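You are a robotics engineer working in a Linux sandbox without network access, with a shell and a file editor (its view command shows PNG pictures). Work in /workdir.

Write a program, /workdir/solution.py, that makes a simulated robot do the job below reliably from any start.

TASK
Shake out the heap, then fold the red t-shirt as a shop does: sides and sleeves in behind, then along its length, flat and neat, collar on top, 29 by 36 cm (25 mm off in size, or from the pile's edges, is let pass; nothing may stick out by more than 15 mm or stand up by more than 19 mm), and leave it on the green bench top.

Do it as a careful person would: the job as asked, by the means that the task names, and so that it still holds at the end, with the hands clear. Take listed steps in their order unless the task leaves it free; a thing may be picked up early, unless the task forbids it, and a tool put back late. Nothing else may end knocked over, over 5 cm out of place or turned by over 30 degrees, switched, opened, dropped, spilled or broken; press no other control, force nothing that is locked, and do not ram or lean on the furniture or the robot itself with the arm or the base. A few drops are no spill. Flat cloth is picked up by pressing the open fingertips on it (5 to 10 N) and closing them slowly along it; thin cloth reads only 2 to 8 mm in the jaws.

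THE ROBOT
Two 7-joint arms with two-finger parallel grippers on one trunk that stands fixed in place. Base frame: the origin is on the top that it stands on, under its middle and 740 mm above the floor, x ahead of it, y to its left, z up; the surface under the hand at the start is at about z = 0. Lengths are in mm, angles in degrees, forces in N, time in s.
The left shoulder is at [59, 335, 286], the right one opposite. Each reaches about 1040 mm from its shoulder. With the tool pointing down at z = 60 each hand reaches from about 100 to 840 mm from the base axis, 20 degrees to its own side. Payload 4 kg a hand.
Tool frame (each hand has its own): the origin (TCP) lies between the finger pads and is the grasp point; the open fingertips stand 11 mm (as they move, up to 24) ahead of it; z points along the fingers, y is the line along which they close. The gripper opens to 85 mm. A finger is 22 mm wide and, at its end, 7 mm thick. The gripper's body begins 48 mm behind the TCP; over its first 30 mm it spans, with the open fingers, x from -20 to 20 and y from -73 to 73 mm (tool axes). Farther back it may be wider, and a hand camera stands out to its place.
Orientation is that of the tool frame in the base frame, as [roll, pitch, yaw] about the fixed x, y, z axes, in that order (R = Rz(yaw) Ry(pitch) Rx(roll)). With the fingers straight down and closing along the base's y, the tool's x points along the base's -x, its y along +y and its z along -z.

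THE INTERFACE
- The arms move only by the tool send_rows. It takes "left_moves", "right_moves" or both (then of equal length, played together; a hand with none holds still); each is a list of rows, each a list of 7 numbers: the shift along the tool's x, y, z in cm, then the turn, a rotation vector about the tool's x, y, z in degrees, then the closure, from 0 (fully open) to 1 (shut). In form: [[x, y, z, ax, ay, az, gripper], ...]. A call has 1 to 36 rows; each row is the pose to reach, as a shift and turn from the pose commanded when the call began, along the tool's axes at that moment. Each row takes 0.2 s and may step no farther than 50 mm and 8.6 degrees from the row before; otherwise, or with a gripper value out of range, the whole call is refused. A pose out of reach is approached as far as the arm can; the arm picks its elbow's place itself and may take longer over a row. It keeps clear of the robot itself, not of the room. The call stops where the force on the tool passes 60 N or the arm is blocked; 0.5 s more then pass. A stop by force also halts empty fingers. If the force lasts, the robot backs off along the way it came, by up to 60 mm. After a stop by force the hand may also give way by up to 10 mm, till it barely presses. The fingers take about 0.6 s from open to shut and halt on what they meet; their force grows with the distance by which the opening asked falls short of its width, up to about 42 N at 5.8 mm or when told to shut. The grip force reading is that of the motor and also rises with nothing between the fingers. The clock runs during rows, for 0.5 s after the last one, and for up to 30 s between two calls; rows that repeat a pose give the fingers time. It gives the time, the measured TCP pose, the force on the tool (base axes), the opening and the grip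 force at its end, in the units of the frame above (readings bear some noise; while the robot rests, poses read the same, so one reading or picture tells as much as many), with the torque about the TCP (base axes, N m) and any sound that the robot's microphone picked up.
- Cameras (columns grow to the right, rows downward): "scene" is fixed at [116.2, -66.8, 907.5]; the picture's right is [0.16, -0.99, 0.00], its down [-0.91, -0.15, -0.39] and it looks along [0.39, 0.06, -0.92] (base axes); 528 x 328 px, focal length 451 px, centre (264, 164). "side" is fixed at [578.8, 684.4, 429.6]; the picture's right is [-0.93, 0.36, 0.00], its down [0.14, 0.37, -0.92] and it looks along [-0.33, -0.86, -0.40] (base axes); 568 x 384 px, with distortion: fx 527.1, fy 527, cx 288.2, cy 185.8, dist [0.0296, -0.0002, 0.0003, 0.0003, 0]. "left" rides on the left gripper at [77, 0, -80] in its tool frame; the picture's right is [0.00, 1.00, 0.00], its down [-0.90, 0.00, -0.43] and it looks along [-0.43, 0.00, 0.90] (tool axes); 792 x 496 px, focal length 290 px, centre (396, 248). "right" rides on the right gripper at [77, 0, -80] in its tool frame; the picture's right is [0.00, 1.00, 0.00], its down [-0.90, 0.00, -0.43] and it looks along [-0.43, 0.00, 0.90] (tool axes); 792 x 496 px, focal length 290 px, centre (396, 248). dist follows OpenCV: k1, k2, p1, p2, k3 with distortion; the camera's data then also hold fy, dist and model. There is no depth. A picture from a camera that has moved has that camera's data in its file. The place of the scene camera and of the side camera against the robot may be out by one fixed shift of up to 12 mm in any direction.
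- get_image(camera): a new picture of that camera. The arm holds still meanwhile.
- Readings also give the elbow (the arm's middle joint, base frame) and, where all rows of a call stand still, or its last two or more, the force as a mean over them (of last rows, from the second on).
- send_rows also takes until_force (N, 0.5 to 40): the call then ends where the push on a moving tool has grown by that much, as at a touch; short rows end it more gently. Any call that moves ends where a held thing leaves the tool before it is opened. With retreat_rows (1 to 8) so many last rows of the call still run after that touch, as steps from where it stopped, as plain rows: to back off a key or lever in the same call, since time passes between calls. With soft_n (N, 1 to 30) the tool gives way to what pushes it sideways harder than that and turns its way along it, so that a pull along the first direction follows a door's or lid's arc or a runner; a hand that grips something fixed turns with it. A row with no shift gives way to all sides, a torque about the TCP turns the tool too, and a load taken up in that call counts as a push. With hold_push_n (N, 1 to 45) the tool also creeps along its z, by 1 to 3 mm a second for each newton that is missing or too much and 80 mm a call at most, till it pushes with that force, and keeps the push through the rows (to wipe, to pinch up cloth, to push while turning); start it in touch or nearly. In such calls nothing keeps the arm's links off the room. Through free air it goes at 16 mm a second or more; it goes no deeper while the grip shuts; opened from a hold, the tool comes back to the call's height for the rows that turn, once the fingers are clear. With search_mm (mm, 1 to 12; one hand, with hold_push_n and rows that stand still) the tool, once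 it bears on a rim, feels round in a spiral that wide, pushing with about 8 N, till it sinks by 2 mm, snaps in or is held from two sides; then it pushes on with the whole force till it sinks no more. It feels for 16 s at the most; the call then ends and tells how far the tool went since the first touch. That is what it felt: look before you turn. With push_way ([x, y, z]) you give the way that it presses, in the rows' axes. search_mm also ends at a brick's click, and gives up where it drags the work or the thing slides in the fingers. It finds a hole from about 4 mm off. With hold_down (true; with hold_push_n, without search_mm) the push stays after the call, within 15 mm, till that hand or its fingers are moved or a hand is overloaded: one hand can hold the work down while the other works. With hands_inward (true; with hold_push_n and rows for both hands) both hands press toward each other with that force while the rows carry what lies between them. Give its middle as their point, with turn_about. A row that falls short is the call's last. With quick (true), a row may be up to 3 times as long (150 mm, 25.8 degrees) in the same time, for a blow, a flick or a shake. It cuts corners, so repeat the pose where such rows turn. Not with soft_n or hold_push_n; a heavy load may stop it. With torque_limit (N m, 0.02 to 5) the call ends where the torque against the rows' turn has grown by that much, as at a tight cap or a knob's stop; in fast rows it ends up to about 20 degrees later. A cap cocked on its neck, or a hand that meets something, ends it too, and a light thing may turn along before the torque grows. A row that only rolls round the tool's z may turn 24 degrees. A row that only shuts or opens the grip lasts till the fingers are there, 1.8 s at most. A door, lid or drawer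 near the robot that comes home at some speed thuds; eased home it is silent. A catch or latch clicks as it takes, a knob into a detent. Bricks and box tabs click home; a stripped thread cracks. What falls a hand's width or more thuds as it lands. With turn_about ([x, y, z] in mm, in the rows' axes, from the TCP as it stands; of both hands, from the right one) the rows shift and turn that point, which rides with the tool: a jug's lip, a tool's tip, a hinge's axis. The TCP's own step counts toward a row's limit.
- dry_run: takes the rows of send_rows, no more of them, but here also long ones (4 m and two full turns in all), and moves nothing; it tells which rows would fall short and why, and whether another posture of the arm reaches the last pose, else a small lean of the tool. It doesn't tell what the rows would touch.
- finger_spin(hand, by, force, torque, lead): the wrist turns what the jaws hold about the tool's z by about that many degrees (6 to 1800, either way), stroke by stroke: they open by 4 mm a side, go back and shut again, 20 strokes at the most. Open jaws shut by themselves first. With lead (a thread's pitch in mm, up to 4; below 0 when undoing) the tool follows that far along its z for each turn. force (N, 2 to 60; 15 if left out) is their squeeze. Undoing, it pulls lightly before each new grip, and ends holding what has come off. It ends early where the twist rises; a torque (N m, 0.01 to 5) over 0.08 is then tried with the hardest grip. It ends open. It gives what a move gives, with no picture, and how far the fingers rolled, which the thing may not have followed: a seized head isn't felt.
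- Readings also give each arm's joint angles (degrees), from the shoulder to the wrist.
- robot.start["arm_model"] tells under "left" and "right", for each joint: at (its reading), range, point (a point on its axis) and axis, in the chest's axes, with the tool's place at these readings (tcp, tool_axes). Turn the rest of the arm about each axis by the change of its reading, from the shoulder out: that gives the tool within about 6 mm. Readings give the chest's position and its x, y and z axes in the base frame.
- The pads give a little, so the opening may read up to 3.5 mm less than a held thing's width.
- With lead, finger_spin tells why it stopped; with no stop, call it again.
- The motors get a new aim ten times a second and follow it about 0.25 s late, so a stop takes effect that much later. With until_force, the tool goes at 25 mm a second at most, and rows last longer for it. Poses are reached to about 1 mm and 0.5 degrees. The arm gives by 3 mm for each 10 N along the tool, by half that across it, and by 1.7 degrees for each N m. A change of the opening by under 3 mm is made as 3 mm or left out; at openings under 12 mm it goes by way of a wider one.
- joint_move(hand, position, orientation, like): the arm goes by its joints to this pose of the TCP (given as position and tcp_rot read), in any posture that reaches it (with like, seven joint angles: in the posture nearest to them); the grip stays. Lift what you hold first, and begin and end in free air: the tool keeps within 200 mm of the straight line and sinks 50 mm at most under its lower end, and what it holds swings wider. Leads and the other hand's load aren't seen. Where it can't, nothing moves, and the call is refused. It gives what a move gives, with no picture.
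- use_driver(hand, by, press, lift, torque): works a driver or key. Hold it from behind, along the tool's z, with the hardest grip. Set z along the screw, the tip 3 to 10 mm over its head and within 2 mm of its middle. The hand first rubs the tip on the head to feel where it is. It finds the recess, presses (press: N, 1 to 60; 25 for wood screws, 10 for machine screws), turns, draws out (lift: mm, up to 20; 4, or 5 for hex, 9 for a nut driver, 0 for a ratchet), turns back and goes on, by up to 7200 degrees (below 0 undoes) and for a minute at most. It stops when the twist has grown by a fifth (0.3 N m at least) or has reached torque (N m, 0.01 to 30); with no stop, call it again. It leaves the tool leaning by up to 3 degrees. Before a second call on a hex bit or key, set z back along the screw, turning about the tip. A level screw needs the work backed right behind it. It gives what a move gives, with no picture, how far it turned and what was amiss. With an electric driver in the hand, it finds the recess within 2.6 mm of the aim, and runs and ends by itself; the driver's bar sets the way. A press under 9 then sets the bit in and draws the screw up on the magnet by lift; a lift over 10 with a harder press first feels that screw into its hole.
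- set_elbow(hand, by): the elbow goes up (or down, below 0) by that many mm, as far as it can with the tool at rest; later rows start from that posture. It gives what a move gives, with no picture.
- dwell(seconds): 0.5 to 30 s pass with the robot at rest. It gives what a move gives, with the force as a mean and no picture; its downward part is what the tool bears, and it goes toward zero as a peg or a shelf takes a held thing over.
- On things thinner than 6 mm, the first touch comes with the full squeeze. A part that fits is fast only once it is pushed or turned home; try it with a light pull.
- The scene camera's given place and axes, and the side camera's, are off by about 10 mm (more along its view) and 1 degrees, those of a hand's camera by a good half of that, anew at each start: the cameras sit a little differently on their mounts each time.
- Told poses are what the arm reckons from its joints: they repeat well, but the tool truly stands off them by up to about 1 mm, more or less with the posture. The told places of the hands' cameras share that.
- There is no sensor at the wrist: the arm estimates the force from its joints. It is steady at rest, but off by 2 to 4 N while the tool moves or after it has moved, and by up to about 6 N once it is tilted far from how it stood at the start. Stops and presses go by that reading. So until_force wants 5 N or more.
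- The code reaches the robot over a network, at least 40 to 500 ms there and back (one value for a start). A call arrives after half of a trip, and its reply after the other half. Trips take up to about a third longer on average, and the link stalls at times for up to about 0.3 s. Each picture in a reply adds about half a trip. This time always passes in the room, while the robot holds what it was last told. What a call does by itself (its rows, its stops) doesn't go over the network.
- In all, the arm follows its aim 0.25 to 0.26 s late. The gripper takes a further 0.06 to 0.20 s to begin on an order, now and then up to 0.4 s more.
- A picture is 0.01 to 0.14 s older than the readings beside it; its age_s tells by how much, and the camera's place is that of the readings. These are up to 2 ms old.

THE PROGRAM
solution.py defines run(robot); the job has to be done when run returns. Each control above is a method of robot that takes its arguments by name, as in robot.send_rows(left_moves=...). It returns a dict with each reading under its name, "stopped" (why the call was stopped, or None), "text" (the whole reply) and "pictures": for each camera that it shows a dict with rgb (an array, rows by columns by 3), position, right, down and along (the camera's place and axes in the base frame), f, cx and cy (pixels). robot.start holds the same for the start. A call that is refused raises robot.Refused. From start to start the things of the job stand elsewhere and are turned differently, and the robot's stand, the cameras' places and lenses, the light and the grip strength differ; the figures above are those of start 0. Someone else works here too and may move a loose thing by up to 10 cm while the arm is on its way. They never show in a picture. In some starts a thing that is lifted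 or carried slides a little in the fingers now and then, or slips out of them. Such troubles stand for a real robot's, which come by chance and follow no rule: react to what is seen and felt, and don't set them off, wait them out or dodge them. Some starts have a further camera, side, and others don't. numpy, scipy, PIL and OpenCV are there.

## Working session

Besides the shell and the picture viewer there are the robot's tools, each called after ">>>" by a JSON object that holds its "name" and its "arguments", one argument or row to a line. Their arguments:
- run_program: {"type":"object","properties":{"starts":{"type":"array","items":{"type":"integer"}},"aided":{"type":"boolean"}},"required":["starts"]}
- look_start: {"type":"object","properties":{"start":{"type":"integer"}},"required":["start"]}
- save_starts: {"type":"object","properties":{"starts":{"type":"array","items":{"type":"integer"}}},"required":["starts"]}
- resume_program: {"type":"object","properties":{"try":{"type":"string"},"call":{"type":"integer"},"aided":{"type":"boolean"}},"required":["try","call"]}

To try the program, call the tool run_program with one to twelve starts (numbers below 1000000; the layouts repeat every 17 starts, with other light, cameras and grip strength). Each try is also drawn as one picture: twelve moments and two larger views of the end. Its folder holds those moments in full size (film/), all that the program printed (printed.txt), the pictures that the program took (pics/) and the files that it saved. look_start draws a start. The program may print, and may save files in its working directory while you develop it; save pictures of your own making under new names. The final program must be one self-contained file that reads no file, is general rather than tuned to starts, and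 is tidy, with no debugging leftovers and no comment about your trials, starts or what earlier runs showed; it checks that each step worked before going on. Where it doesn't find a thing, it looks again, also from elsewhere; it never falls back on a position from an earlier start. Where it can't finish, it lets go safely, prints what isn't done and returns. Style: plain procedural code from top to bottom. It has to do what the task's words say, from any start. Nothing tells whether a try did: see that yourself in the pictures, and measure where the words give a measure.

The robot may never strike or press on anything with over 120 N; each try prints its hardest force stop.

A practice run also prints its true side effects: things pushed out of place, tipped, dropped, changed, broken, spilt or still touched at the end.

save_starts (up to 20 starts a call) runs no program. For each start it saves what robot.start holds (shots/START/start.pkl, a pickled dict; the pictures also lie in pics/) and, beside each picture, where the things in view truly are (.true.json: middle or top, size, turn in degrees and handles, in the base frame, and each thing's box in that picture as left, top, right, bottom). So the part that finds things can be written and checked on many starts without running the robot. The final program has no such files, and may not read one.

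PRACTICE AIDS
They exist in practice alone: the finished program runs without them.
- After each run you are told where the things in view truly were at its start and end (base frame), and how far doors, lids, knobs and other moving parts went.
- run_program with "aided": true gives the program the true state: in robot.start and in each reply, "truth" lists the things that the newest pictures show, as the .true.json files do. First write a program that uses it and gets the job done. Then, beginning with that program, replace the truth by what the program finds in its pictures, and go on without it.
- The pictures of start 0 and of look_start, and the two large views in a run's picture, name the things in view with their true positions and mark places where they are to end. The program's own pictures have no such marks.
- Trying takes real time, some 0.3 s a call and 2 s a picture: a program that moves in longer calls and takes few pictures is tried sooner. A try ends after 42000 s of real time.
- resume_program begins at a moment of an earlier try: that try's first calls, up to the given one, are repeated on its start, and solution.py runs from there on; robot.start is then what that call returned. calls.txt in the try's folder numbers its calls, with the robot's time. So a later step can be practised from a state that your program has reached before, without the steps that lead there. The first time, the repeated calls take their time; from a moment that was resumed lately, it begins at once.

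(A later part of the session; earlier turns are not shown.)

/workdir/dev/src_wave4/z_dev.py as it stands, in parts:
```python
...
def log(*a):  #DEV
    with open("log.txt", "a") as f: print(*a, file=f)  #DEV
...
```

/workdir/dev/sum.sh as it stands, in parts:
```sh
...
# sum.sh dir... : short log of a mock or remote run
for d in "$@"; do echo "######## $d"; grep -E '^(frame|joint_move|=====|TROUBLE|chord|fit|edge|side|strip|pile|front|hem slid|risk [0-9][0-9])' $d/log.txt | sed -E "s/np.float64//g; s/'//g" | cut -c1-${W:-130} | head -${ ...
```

View /workdir/v/b.png

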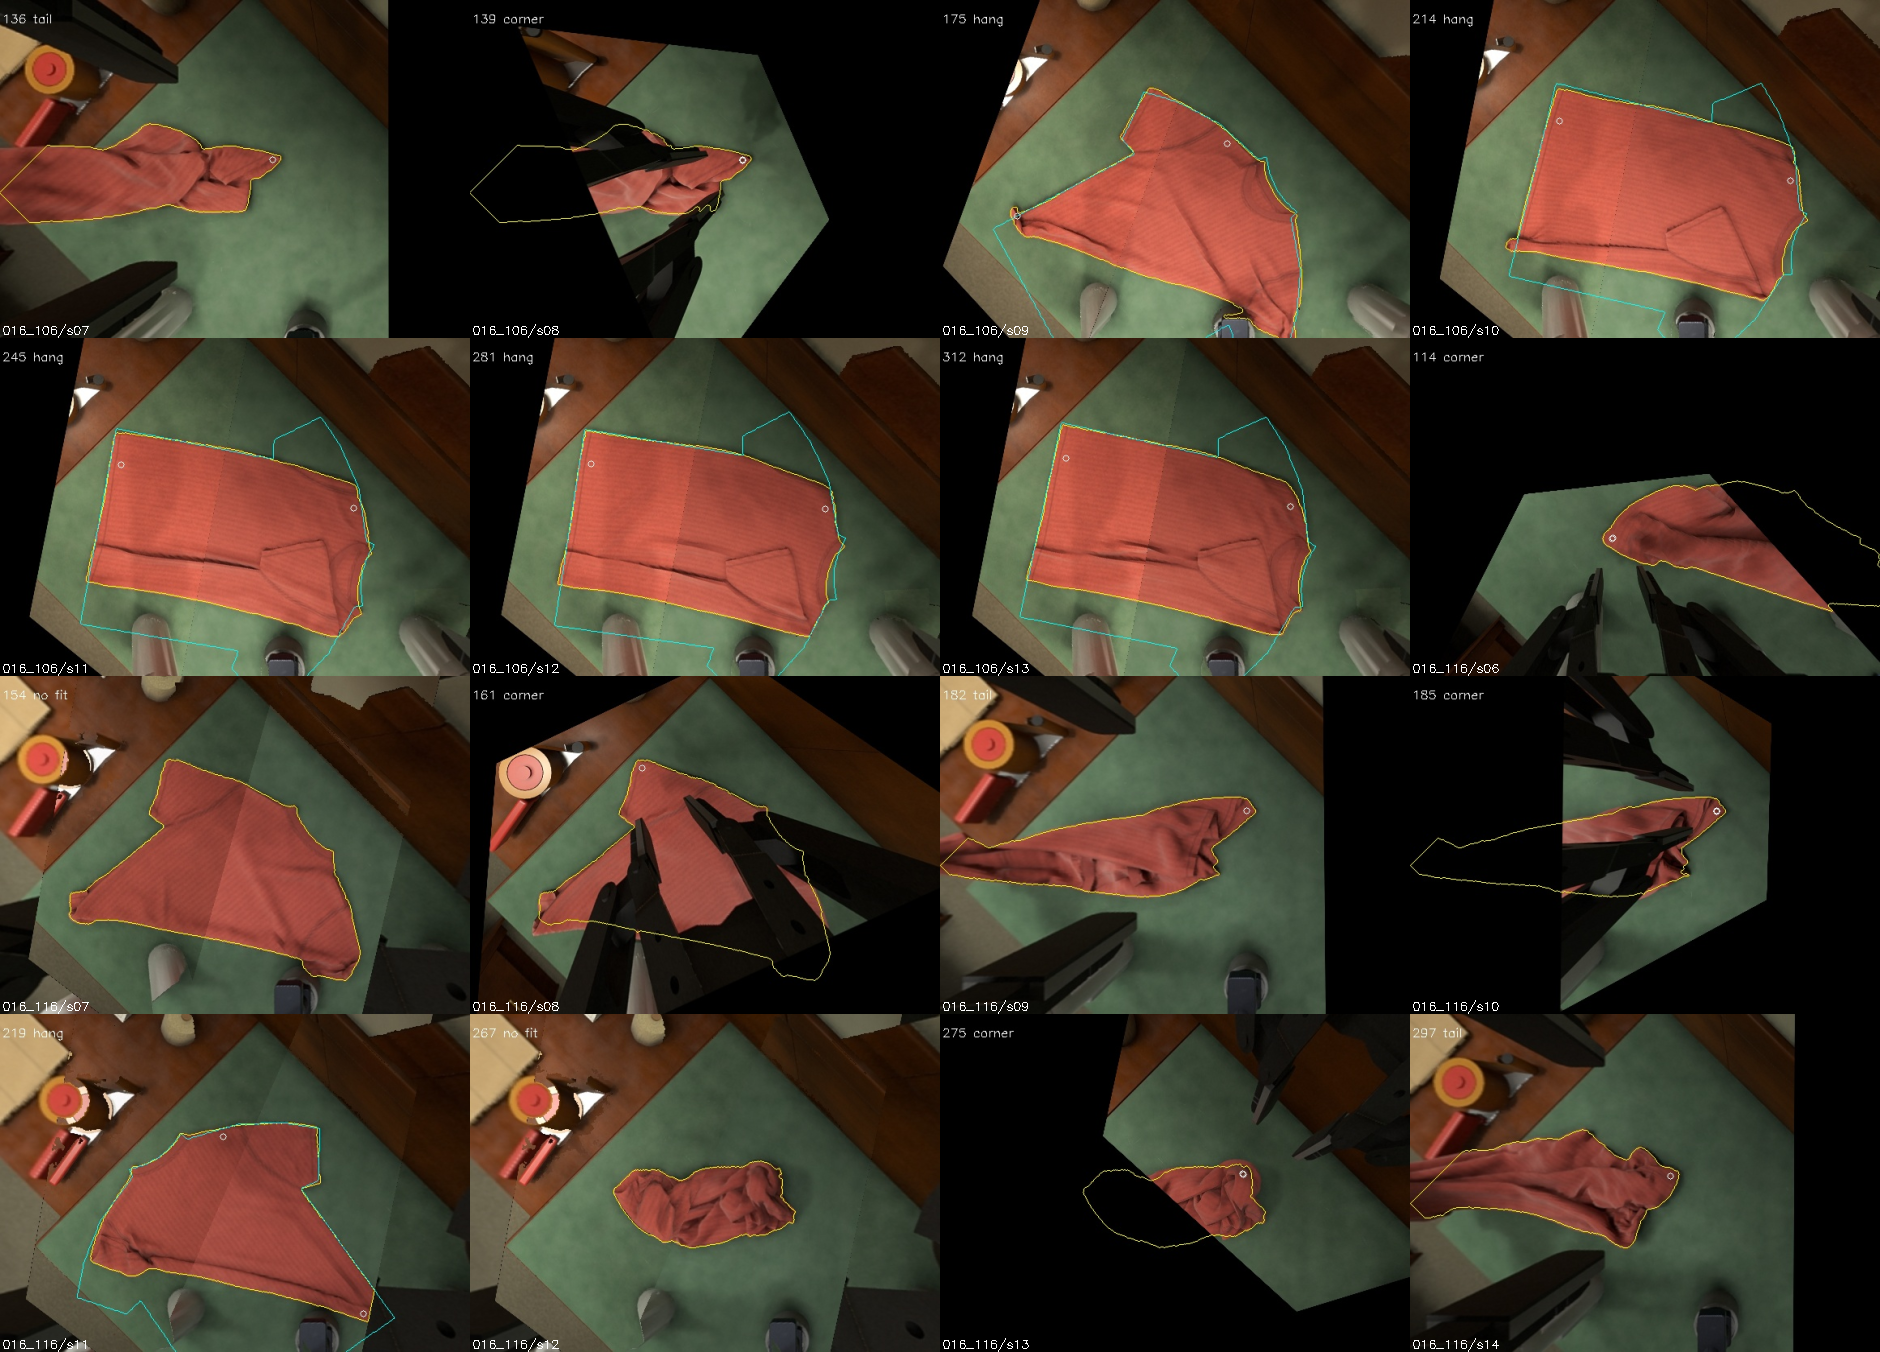

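View /workdir/v/a.png

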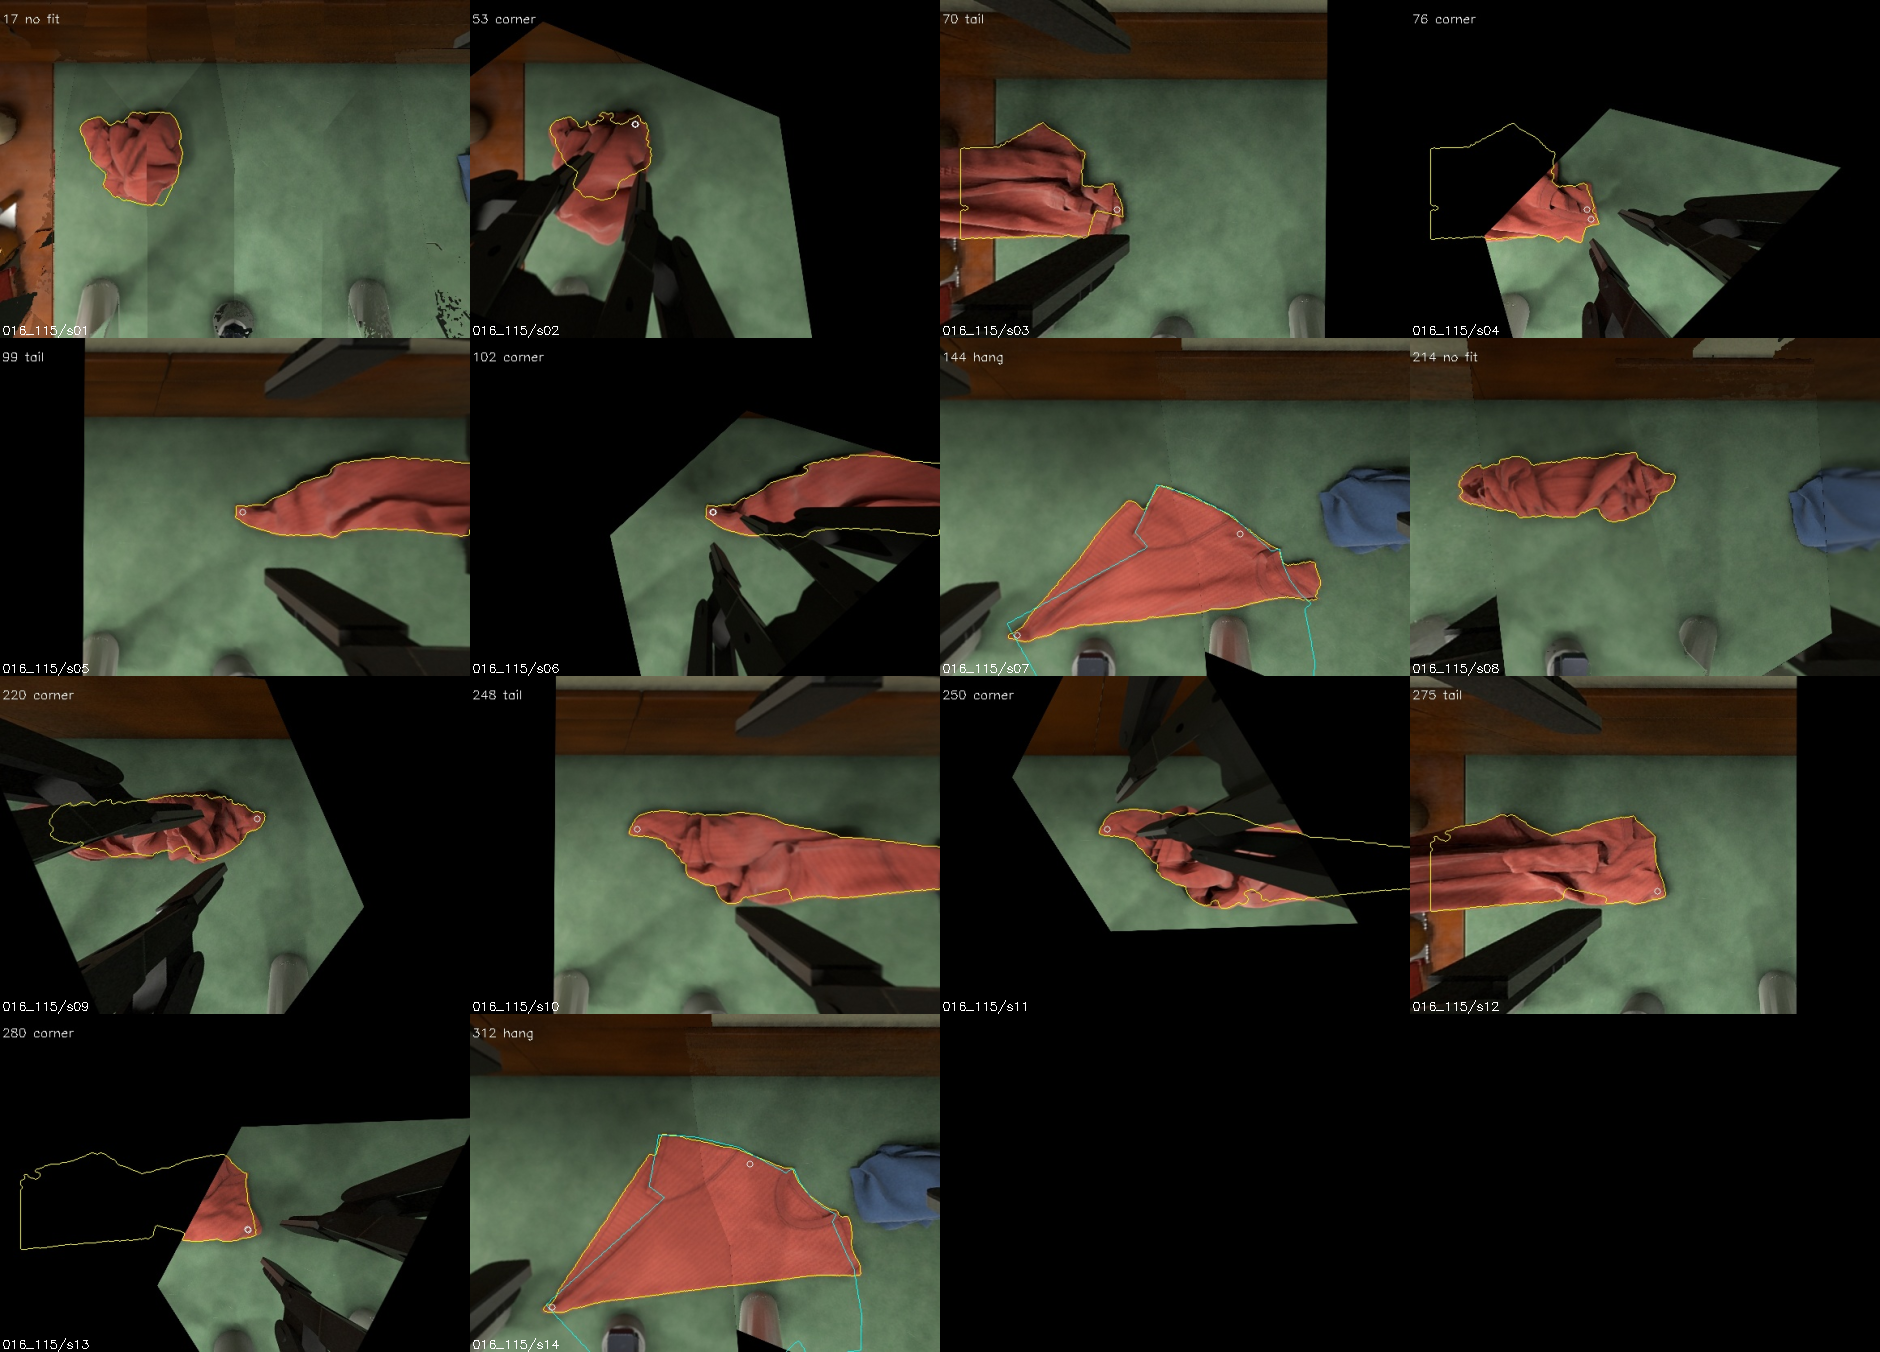

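```bash
cd /workdir && f() { awk "/$2/{f=1} f{print} /$3/{if(f&&++n>=$4)exit}" runs/016_start$1/log.txt | grep -vE '^    T' | sed -E 's/ real [0-9]+//; s/np.float64//g' | cut -c1-420; }; echo "#### 115"; f 115 '=====.*144.2' 'TROUBLE' 1 | tail -22; echo "#### 116"; f 116 '=====.*219.1' 'TROUBLE' 1 | tail -18
```

```text
#### 115
#stretch:1018 rows 1 clock 167.7 dt 0.9 miss 1  
    l [622, 227, 590, -114, 0, 0, -10] F [-1.2, -3.8, -0.5] w 3.2 q [-4, 9, -21, 56, 8, 72, 99]
    r [454, -375, 590, 68, 0, -1, 1] F [0.1, 2.2, -3.1] w 3.6 q [-25, 1, -21, 52, 3, 102, 73]
stretch 626 -0.3
risk 2 strain 2.5 left room 13 row 2 at [628, 241, 590, -112, 0, -2, -26]
#stretch:1018 rows 3 clock 168.9 dt 1.2 miss 3  
    l [628, 241, 590, -112, 0, -2, -26] F [-1.9, -6.2, 0.0] w 3.2 q [-10, -3, -19, 83, 1, 40, 102]
    r [449, -389, 590, 68, 0, -1, 1] F [2.5, 4.7, -1.8] w 3.6 q [-27, 1, -20, 53, 2, 102, 75]
stretch 656 5.4
risk 3 strain 2.4 left room 9 row 2 at [633, 255, 590, -111, 0, -3, -43]
#stretch:1018 rows 3 clock 170.2 dt 1.3 miss 6  
    l [633, 255, 590, -111, 0, -3, -43] F [-3.6, -9.9, -0.7] w 2.8 q [-10, -8, -16, 104, -3, 8, 106]
    r [443, -403, 590, 68, 0, -1, 1] F [3.8, 9.9, -2.1] w 3.6 q [-28, 0, -19, 54, 2, 101, 78]
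stretch 686 14.7
#lay_down:1036 rows 1 clock 171.0 dt 0.8 miss 1  
    l [632, 252, 590, -111, 0, -3, -43] F [-2.7, -4.1, 0.2] w 2.8 q [-12, -8, -18, 104, -2, 8, 105]
    r [461, -357, 590, 68, 0, -1, 1] F [1.9, 4.8, -1.0] w 3.6 q [-23, 2, -23, 51, 4, 102, 70]
#shake:1006 rows 6 clock 174.2 dt 3.2 miss 2 {'quick': True} 
    l [632, 252, 590, -111, 0, -3, -43] F [-2.2, -4.4, -0.2] w 2.8 q [-14, -8, -19, 104, -7, 8, 109]
    r [461, -357, 590, 68, 0, -1, 1] F [2.3, 1.2, 0.1] w 3.6 q [-26, 2, -25, 51, 4, 102, 70]
risk 158 strain 4.2 left short 78 row 18 at [382, 359, 94, -115, 0, -13, -31] q [-76, 25, -47, 145, 61, -4, 84]; left joint 4 0 row 16 at [426, 342, 141, -114, 0, -12, -32]; left room 3 row 24 at [258, 407, 7, -115, 0, -20, -27]; right joint 4 3 row 24 at [23, -200, 7, 68, 0, 4, 0]; right room 10 row 26 at [19, -198, 8, 68, 19, 4, 0]
TROUBLE the way is not free
#### 116
choose of 16 [(0, 84, 16), (8, 83, 15), (3, 145, 38), (4, 83, 16), (12, 83, 16), (11, 145, 38), (7, 145, 38), (15, 145, 38)] right joint 4 0 row 26 at [43, -110, 74, 75, 42, 7, 12]; right room 3 row 28 at [43, -110, 0, 75, 42, 7, 12]
risk 2 strain 0.0 right joint 4 1 row 25 at [43, -110, 110, 75, 42, 7, 12]
#reach:963 rows 26 clock 239.1 dt 21.1 miss 3  
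    l [483, 236, 110, 38, 42, 0, 0] F [-0.6, 0.5, 0.7] w 40.8 q [24, 29, 16, 105, -11, 48, -40]
    r [43, -110, 110, 75, 42, 7, 12] F [0.3, -0.9, 1.7] w 41.2 q [62, 4, -12, 144, -24, 31, 21]
unmoved left 8 0 7132
unmoved right 0 0 2730
risk 14 strain 34.8 right joint 4 0 row 0 at [43, -110, 65, 75, 42, 7, 12]; right room 3 row 8 at [43, -110, 0, 75, 0, 7, 12]
#pinch:997 rows 12 clock 245.3 dt 6.2 miss 4  
    text []
    l [483, 236, 16, 38, 0, 0, 0] F [-1.4, -0.2, 0.2] w 3.6 q [21, 39, 13, 108, -15, 34, -37]
    r [43, -110, 16, 75, 0, 7, 12] F [-0.5, -0.1, -0.8] w 4.8 q [50, 35, -37, 145, 43, 13, -49]
risk 0 strain 7.4 right joint 4 3 row 0 at [71, -107, 54, 76, 0, 6, 9]; right room 6 row 3 at [153, -98, 167, 79, 0, 2, 1]
#hang_by_side:1259 rows 19 clock 247.8 dt 2.5 miss 477  stopped in row 6 (right hand): the arm was blocked (upper arm on something outside); the commanded pose is now the measured one
    text ['the right upper arm leant on something, up to 27 N', 'stops so far: 1', 'stopped in row 6 (right hand): the arm was blocked (upper arm on something outside); the commanded pose is now the measured one']
    l [486, 304, 194, 53, 0, 0, -1] F [-0.5, 0.3, 4.0] w 3.6 q [20, 21, 23, 99, -9, 61, -47]
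    r [170, -97, 190, 80, 0, 1, -1] F [-0.6, 0.0, -0.4] w 4.8 q [-15, 18, -94, 125, 22, 56, -10]
TROUBLE stopped in row 6 (right hand): the arm was blocked (upper arm on something outside); the commanded pose is now the measured one
```

```bash
cd /workdir && python - <<'EOF'
import re,glob,collections
T=collections.defaultdict(lambda:[0,0,0,0])
for f in glob.glob('/workdir/runs/016_*/log.txt'):
    for l in open(f):
        g=re.match(r'#(\w+):(\d+) rows (\d+) clock ([\d.]+) dt ([\d.]+) real (-?\d+)',l)
        if g:t=T[g[1]+':'+g[2]];t[0]+=1;t[1]+=int(g[3]);t[2]+=float(g[5]);t[3]+=int(g[6])
for k,t in sorted(T.items(),key=lambda x:-x[1][3]):print(k,t[0],'rows %.0f dt %.1f real %.0f'%(t[1]/t[0],t[2]/t[0],t[3]/t[0]),'tot',round(t[2]/6),round(t[3]/6))
EOF
grep -h -A3 '^#pinch' runs/016_start34/log.txt | grep -E '^#|text' | cut -c1-260 | head -12; grep -h -A3 '^#pinch' runs/016_*/log.txt | grep -c ' w 0.0'; grep -h -c '^#pinch' runs/016_*/log.txt | tr '\n' ' '
```

```text
pinch:997 53 rows 12 dt 7.3 real 228 tot 64 2018
lay_down:1038 23 rows 31 dt 7.6 real 220 tot 29 843
take_tail:1185 21 rows 25 dt 5.9 real 196 tot 21 685
take_tail:1190 19 rows 21 dt 5.9 real 180 tot 19 569
travel:896 57 rows 11 dt 6.8 real 59 tot 64 564
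shake:1006 43 rows 9 dt 2.7 real 75 tot 20 537
reach:963 50 rows 10 dt 5.6 real 62 tot 47 517
stretch:1018 77 rows 1 dt 1.0 real 28 tot 13 354
shake_out:1213 10 rows 17 dt 6.3 real 201 tot 11 335
hang_by_side:1259 15 rows 15 dt 3.8 real 112 tot 10 280
fold_length:1350 8 rows 6 dt 2.7 real 101 tot 4 134
lay_down:1036 21 rows 1 dt 1.0 real 29 tot 4 101
shake_out:1220 9 rows 3 dt 1.9 real 61 tot 3 91
fold_length:1344 3 rows 15 dt 4.6 real 143 tot 2 72
fold_length:1352 3 rows 9 dt 3.8 real 123 tot 2 62
pats:1499 9 rows 8 dt 3.5 real 41 tot 5 61
fold_side:1293 3 rows 13 dt 3.3 real 100 tot 2 50
fold_side:1294 3 rows 10 dt 2.7 real 66 tot 1 33
survey:593 18 rows 15 dt 4.3 real 10 tot 13 31
fold_length:1356 3 rows 14 dt 4.6 real 51 tot 2 26
let_go:1055 4 rows 4 dt 2.5 real 36 tot 2 24
let_go:1057 4 rows 2 dt 1.1 real 16 tot 1 10
survey:589 6 rows 28 dt 6.3 real 0 tot 6 0
#pinch:997 rows 14 clock 55.7 dt 6.3 real 263 miss 1  
    text []
#pinch:997 rows 12 clock 83.0 dt 9.8 real 334 miss 5  
    text []
#pinch:997 rows 12 clock 113.4 dt 4.7 real 192 miss 2  
    text []
#pinch:997 rows 14 clock 157.9 dt 5.1 real 115 miss 2  
    text []
#pinch:997 rows 12 clock 179.6 dt 5.1 real 142 miss 1  
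    text []
#pinch:997 rows 12 clock 220.6 dt 6.4 real 134 miss 2  
    text []
3
10 9 8 9 11 6 
```

```bash
cd /workdir && python - <<'EOF'
import cv2,numpy as np
R='runs/016_start'
def crop(f,x,y,w,h,W=600):
    im=cv2.imread(R+f)[y:y+h,x:x+w];im=np.uint8(np.clip(im*1.5,0,255));im=cv2.resize(im,(W,int(W*.55)),interpolation=cv2.INTER_CUBIC);cv2.putText(im,f,(2,14),0,.45,(255,255,255));return im
A=[crop(f'40/pics/{k}_side.png',265,160,200,110) for k in (126,129,142)]
B=[crop(f'34/pics/{k}_side.png',290,140,200,110) for k in (155,158,172)]
C=[crop(f,0,0,792,436) for f in('40/pics/109_left.png','40/pics/110_right.png','40/pics/122_right.png')]
D=[crop(f,0,0,792,436) for f in('34/pics/147_left.png','34/pics/151_left.png','34/pics/152_right.png')]
cv2.imwrite('v/a.png',np.vstack([np.hstack(x) for x in(A,B,C,D)]))
EOF
```

```text
(no output)
```

View /workdir/v/a.png

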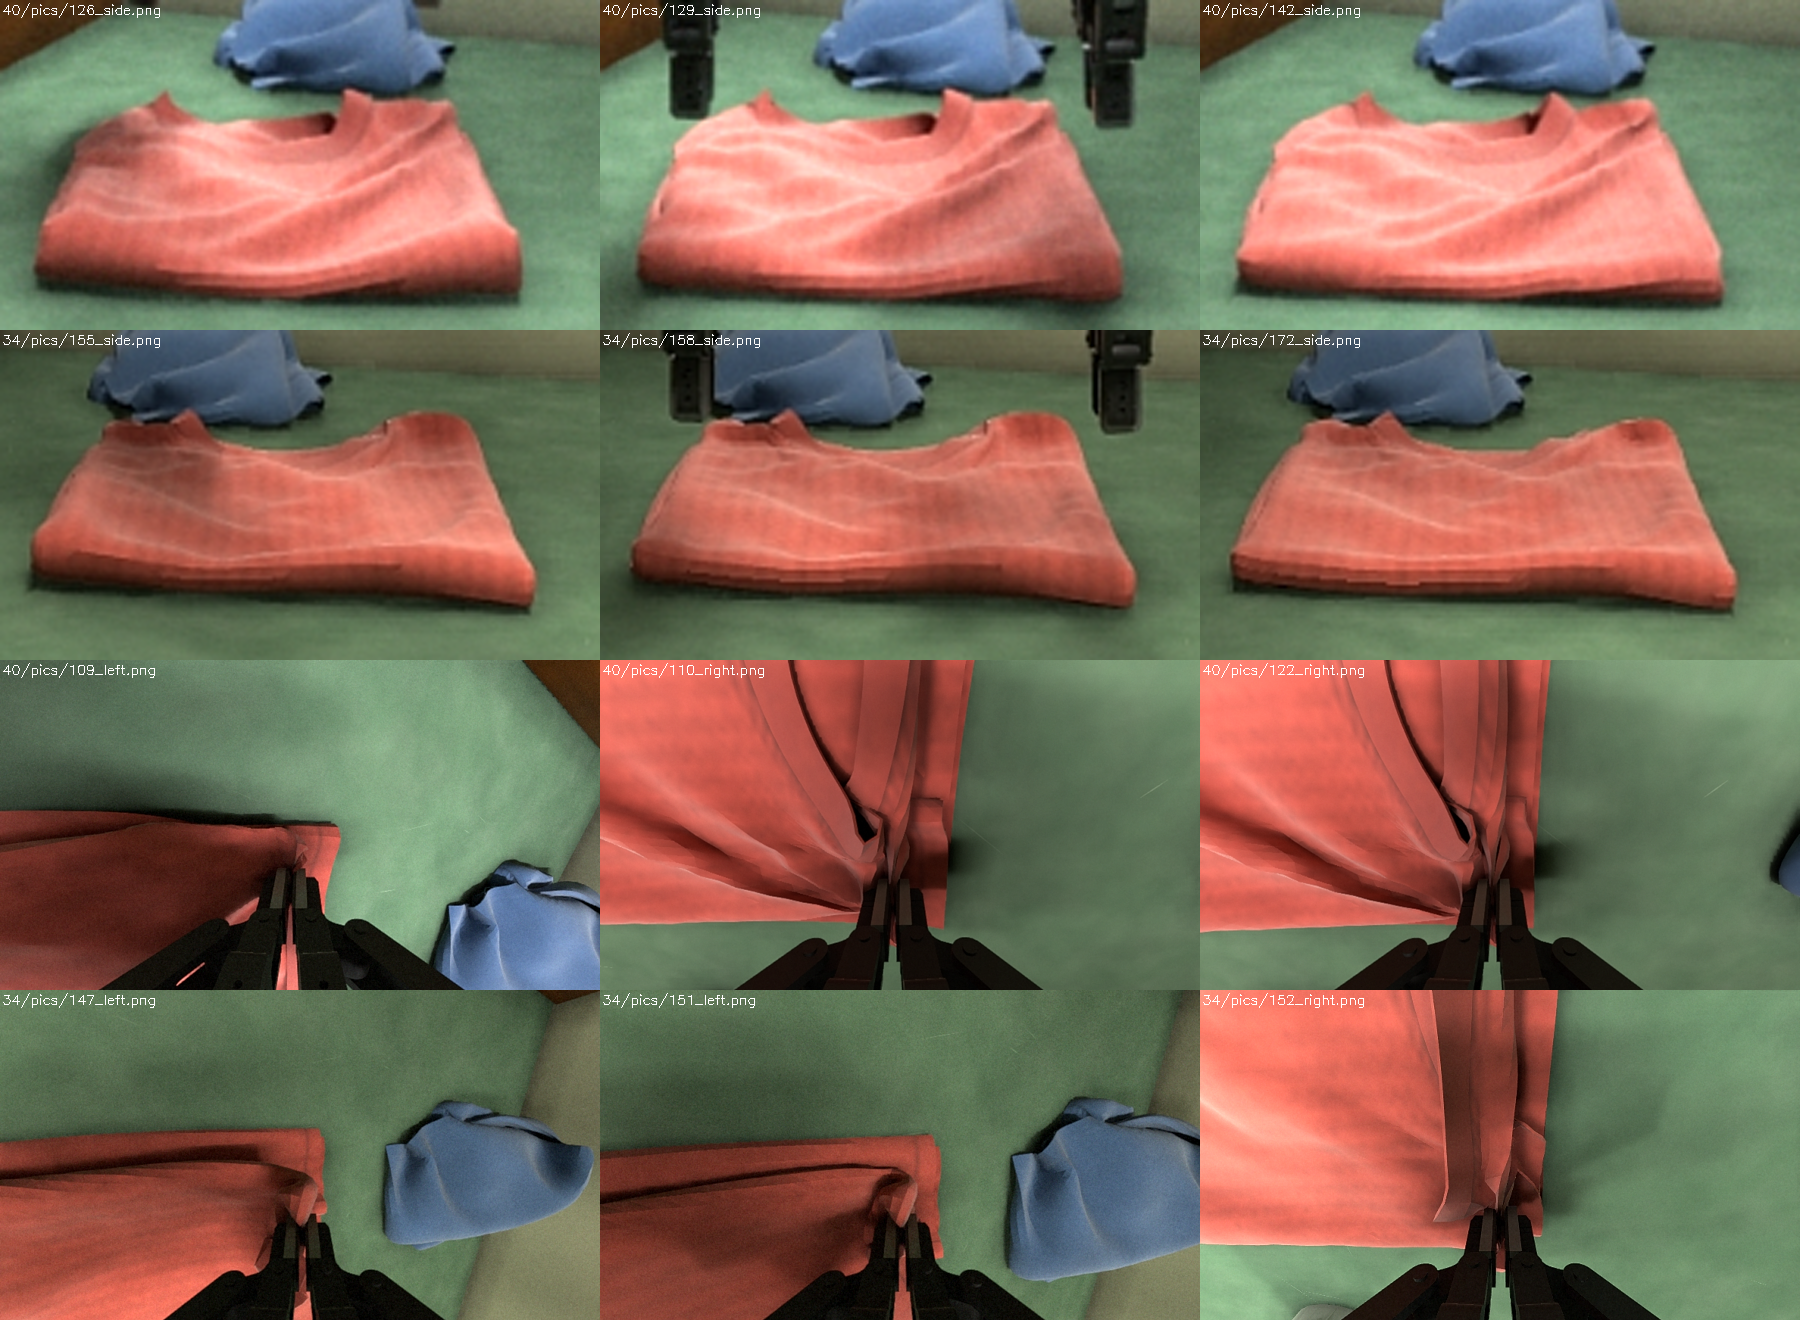

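```bash
cd /workdir && cat dev/cloth.py | head -75; cat dev/fl.py | head -50
```

```text
import numpy as np,cv2
from scipy.spatial import Delaunay
from jit import *
f4=lambda a:np.ascontiguousarray(np.c_[a,np.zeros(len(a))],np.float32)
@jit
def boxes(x:V,v:V,el:I,k:int,n:int,lo:V,hi:V,vm:float,dt:float,pad:float):
    for e in range(n):
        a=1e9;b=-1e9
        for j in range(k):
            i=el[e*k+j];p=x[i];q=p+(v[i]-vm)*dt
            a=min(a,min(p,q));b=max(b,max(p,q))
        lo[e]=a-pad;hi[e]=b+pad
@jit
def sweep(lo:V,hi:V,kl:F,kh:F,ids:I,n:int,ne:int,nt:int,el:I,rest:V,out:I,cap:int):
    m=0
    for a in range(n):
        la=lo[a];ha=hi[a];top=kh[a];ia=ids[a]
        for b in range(a+1,n):
            if kl[b]>top:break
            if anylt(min(ha-lo[b],hi[b]-la),0.0):continue
            ib=ids[b];p=ia;q=ib
            if ne>0:
                i0=el[p*2];i1=el[p*2+1];j0=el[q*2];j1=el[q*2+1]
                if i0==j0 or i0==j1 or i1==j0 or i1==j1:continue
                i2=j0;i3=j1
            else:
                if p<nt:p=ib;q=ia
                if p<nt or q>=nt:continue
                i0=p-nt;i1=el[q*3];i2=el[q*3+1];i3=el[q*3+2]
                if i0==i1 or i0==i2 or i0==i3:continue
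            if m<cap:
                out[m*4]=i0;out[m*4+1]=i1;out[m*4+2]=i2;out[m*4+3]=i3;m+=1
    return m
@jit
def narrow(x:V,v:V,gh:I,c:I,n:int,ee:int,ci:I,cw:V,cn:V,m:int,cap:int,h:float,dt:float):
    for k in range(n):
        i0=c[k*4];i1=c[k*4+1];i2=c[k*4+2];i3=c[k*4+3]
        if ee>0:
            d1=x[i1]-x[i0];d2=x[i3]-x[i2];r=x[i0]-x[i2]
            a=dot(d1,d1);e=dot(d2,d2);b=dot(d1,d2);f=dot(d2,r);g=dot(d1,r);den=a*e-b*b+1.0
            s=(b*f-g*e)/den
            if s<-0.05 or s>1.05:continue
            t=(a*f-b*g)/den
            if t<-0.05 or t>1.05:continue
            s=min(max(s,0.0),1.0);t=min(max((b*s+f)/e,0.0),1.0);s=min(max((b*t-g)/a,0.0),1.0)
            w0=1.0-s;w1=s;w2=t-1.0;w3=-t;nn=r+d1*s-d2*t
        else:
            d1=x[i2]-x[i1];d2=x[i3]-x[i1];r=x[i0]-x[i1]
            a=dot(d1,d1);e=dot(d2,d2);b=dot(d1,d2);f=dot(d2,r);g=dot(d1,r);den=a*e-b*b+0.001
            s=(g*e-b*f)/den;t=(a*f-b*g)/den
            if min(min(s,t),1.0-s-t)<-0.25:continue
            if s<0.0:s=0.0;t=min(max(f/e,0.0),1.0)
            elif t<0.0:t=0.0;s=min(max(g/a,0.0),1.0)
            elif s+t>1.0:t=min(max((f-g-b+a)/(a+e-b-b),0.0),1.0);s=1.0-t
            w0=1.0;w1=s+t-1.0;w2=-s;w3=-t;nn=r-d1*s-d2*t
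        dd=sqrt(dot(nn,nn)+1e-9);nn=nn/dd
        vr=dot(nn,v[i0]*w0+v[i1]*w1+v[i2]*w2+v[i3]*w3)
        if dd+min(vr,0.0)*dt*1.5>h+1.5:continue
        if m<cap:
            ci[m*4]=i0;ci[m*4+1]=i1;ci[m*4+2]=i2;ci[m*4+3]=i3
            cw[m*4]=w0;cw[m*4+1]=w1;cw[m*4+2]=w2;cw[m*4+3]=w3;cn[m]=nn;m+=1
    return m
@jit
def untangle(x:V,lo:V,hi:V,kl:F,kh:F,ids:I,n:int,nt:int,T:I,ed:I,eo:I,gh:I,G:V):
    m=0
    for a in range(n):
        la=lo[a];ha=hi[a];top=kh[a];ia=ids[a]
        for b in range(a+1,n):
            if kl[b]>top:break
            if anylt(min(ha-lo[b],hi[b]-la),0.0):continue
            p=ia;q=ids[b]
            if p<nt:p=q;q=ia
            if p<nt or q>=nt:continue
            p-=nt;i0=ed[p*2];i1=ed[p*2+1];j0=T[q*3];j1=T[q*3+1];j2=T[q*3+2]
            if i0==j0 or i0==j1 or i0==j2 or i1==j0 or i1==j1 or i1==j2:continue
"""cloth-only fold lab. frame: x = depth from folded edge (0..290), y along the strip: collar tip at y=0, hem at y=-678"""
import sys,os;sys.path.insert(0,'/workdir/dev')
import numpy as np,cv2,copy,cloth as CL
from cloth import f4,draw
from scipy.spatial.transform import Rotation as Rot
class Lab:
    def __init__(s,**k):
        s.c=c=CL.Cloth(**k);P=c.P;s.u=P[:,0];s.d=678-P[:,1];s.g=[];s.ims=[]
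        t=P[:,0]+145;h=c.h*.55;r=7+P[:,2]*h;th=np.clip((11-t)/22,0,1)*np.pi;b=np.maximum(np.abs(t)-11,0)
        c.x=f4(np.c_[9+b-r*np.sin(th),-s.d,7+h+c.h/2-r*np.cos(th)]);s.wait(.8)
    def wait(s,T):s.go([g['p'] for g in s.g],T=T)
    def pick(s,pts,way,jaws=42,r=13):
        "pinch all layers; leading finger stays. pts = middle of the open jaws"
        s.g=[];way=np.r_[way,0.];al=np.cross([0,0,1],way)
        for p in pts:
            p=np.r_[p,0.];d=s.c.x[:,:3]-p;a,b=d@way,d@al;i=np.nonzero((np.abs(a)<jaws/2+3)&(np.abs(b)<r))[0]
            s.g.append(dict(i=i,p=p+way*jaws/2,R=Rot.identity(),l=d[i]-way*jaws/2,l1=np.outer(a[i]*.2,way)+np.outer(b[i],al)+np.outer(d[i,2]*.6+np.maximum(jaws/2+3-np.abs(a[i]),0)*.85,[0,0,1])))
        l0=[g['l'] for g in s.g]
        for k in range(1,26):
            for g,l in zip(s.g,l0):g['l']=l+(g['l1']-l)*k/25
            s.step()
    def step(s):
        if s.g:s.c.step(np.concatenate([g['i'] for g in s.g]),np.vstack([g['p']+g['R'].apply(g['l']) for g in s.g]))
        else:s.c.step()
    def go(s,ps,speed=200,T=None,rot=None):
        a=[g['p'].copy() for g in s.g];ps=[np.array(p,float) for p in ps];R0=[g['R'].as_rotvec() for g in s.g]
        n=max(1,int((T or max(np.linalg.norm(p-q) for p,q in zip(ps,a))/speed)/.02))
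        for k in range(1,n+1):
            for g,p,q,r0 in zip(s.g,ps,a,R0):
                g['p']=q+(p-q)*k/n
                if rot is not None:g['R']=Rot.from_rotvec(r0+(np.radians(rot)-r0)*k/n)
            s.step()
    def by(s,d,**k):s.go([g['p']+d for g in s.g],**k)
    def drop(s,T=.8):s.g=[];s.wait(T)
    def view(s,kind='top',mid=None,label='',sz=300,f=1.):
        c=s.c;m=np.r_[(c.x[:,:2].max(0)+c.x[:,:2].min(0))/2,0] if mid is None else np.array(mid,float)
        if kind in('top','h'):cam=dict(position=m+[0,0,3000],right=np.array([0,-1,0]),down=np.array([-1,0,0]),along=np.array([0,0,-1]))
        elif kind=='bot':cam=dict(position=m+[0,0,-3000],right=np.array([0,-1,0]),down=np.array([1,0,0]),along=np.array([0,0,1]))
        else:
            al={'hem':np.array([0,.92,-.39]),'side':np.array([.97,0,-.24]),'col':np.array([0,-.92,-.39])}[kind];r=np.cross(al,[0,0,1]);r/=np.linalg.norm(r);cam=dict(position=m+[0,0,100]-3000*al,right=r,down=np.cross(al,r),along=al)
        cam.update(f=3000*sz/480*f,cx=sz/2,cy=sz/2);img=np.zeros((sz,sz,4),np.float32)+np.float32([70,110,70,0]);zb=np.zeros((sz,sz),np.float32)
        if kind=='h':
            col=cv2.applyColorMap(np.uint8(np.clip(c.x[:,2]*255/50,0,255))[None],cv2.COLORMAP_TURBO)[0,:,::-1];draw(cam,c.x[:,:3].astype(float),col.astype(float),c.T,img,zb)
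        else:
            CL.draw_cloth(c,cam,img,zb,True);z=1/np.maximum(zb,1e-4);e=np.abs(cv2.Laplacian(z,-1))>3;img[e]*=.55
        im=np.ascontiguousarray(img[...,:3].clip(0,255).astype(np.uint8));cv2.putText(im,label,(2,12),0,.42,(255,255,255));s.ims.append(im)
    def heights(s):
        c=s.c;img=np.zeros((400,400,4),np.float32);zb=np.zeros((400,400),np.float32);m=c.x[:,:2].mean(0)
        CL.raster(f4(np.c_[(c.x[:,:2]-m)/2+200,c.x[:,2]+1]),c.x,c.T,len(c.T),img,zb,400,400);return zb[zb>0]-1
    def stat(s):
```

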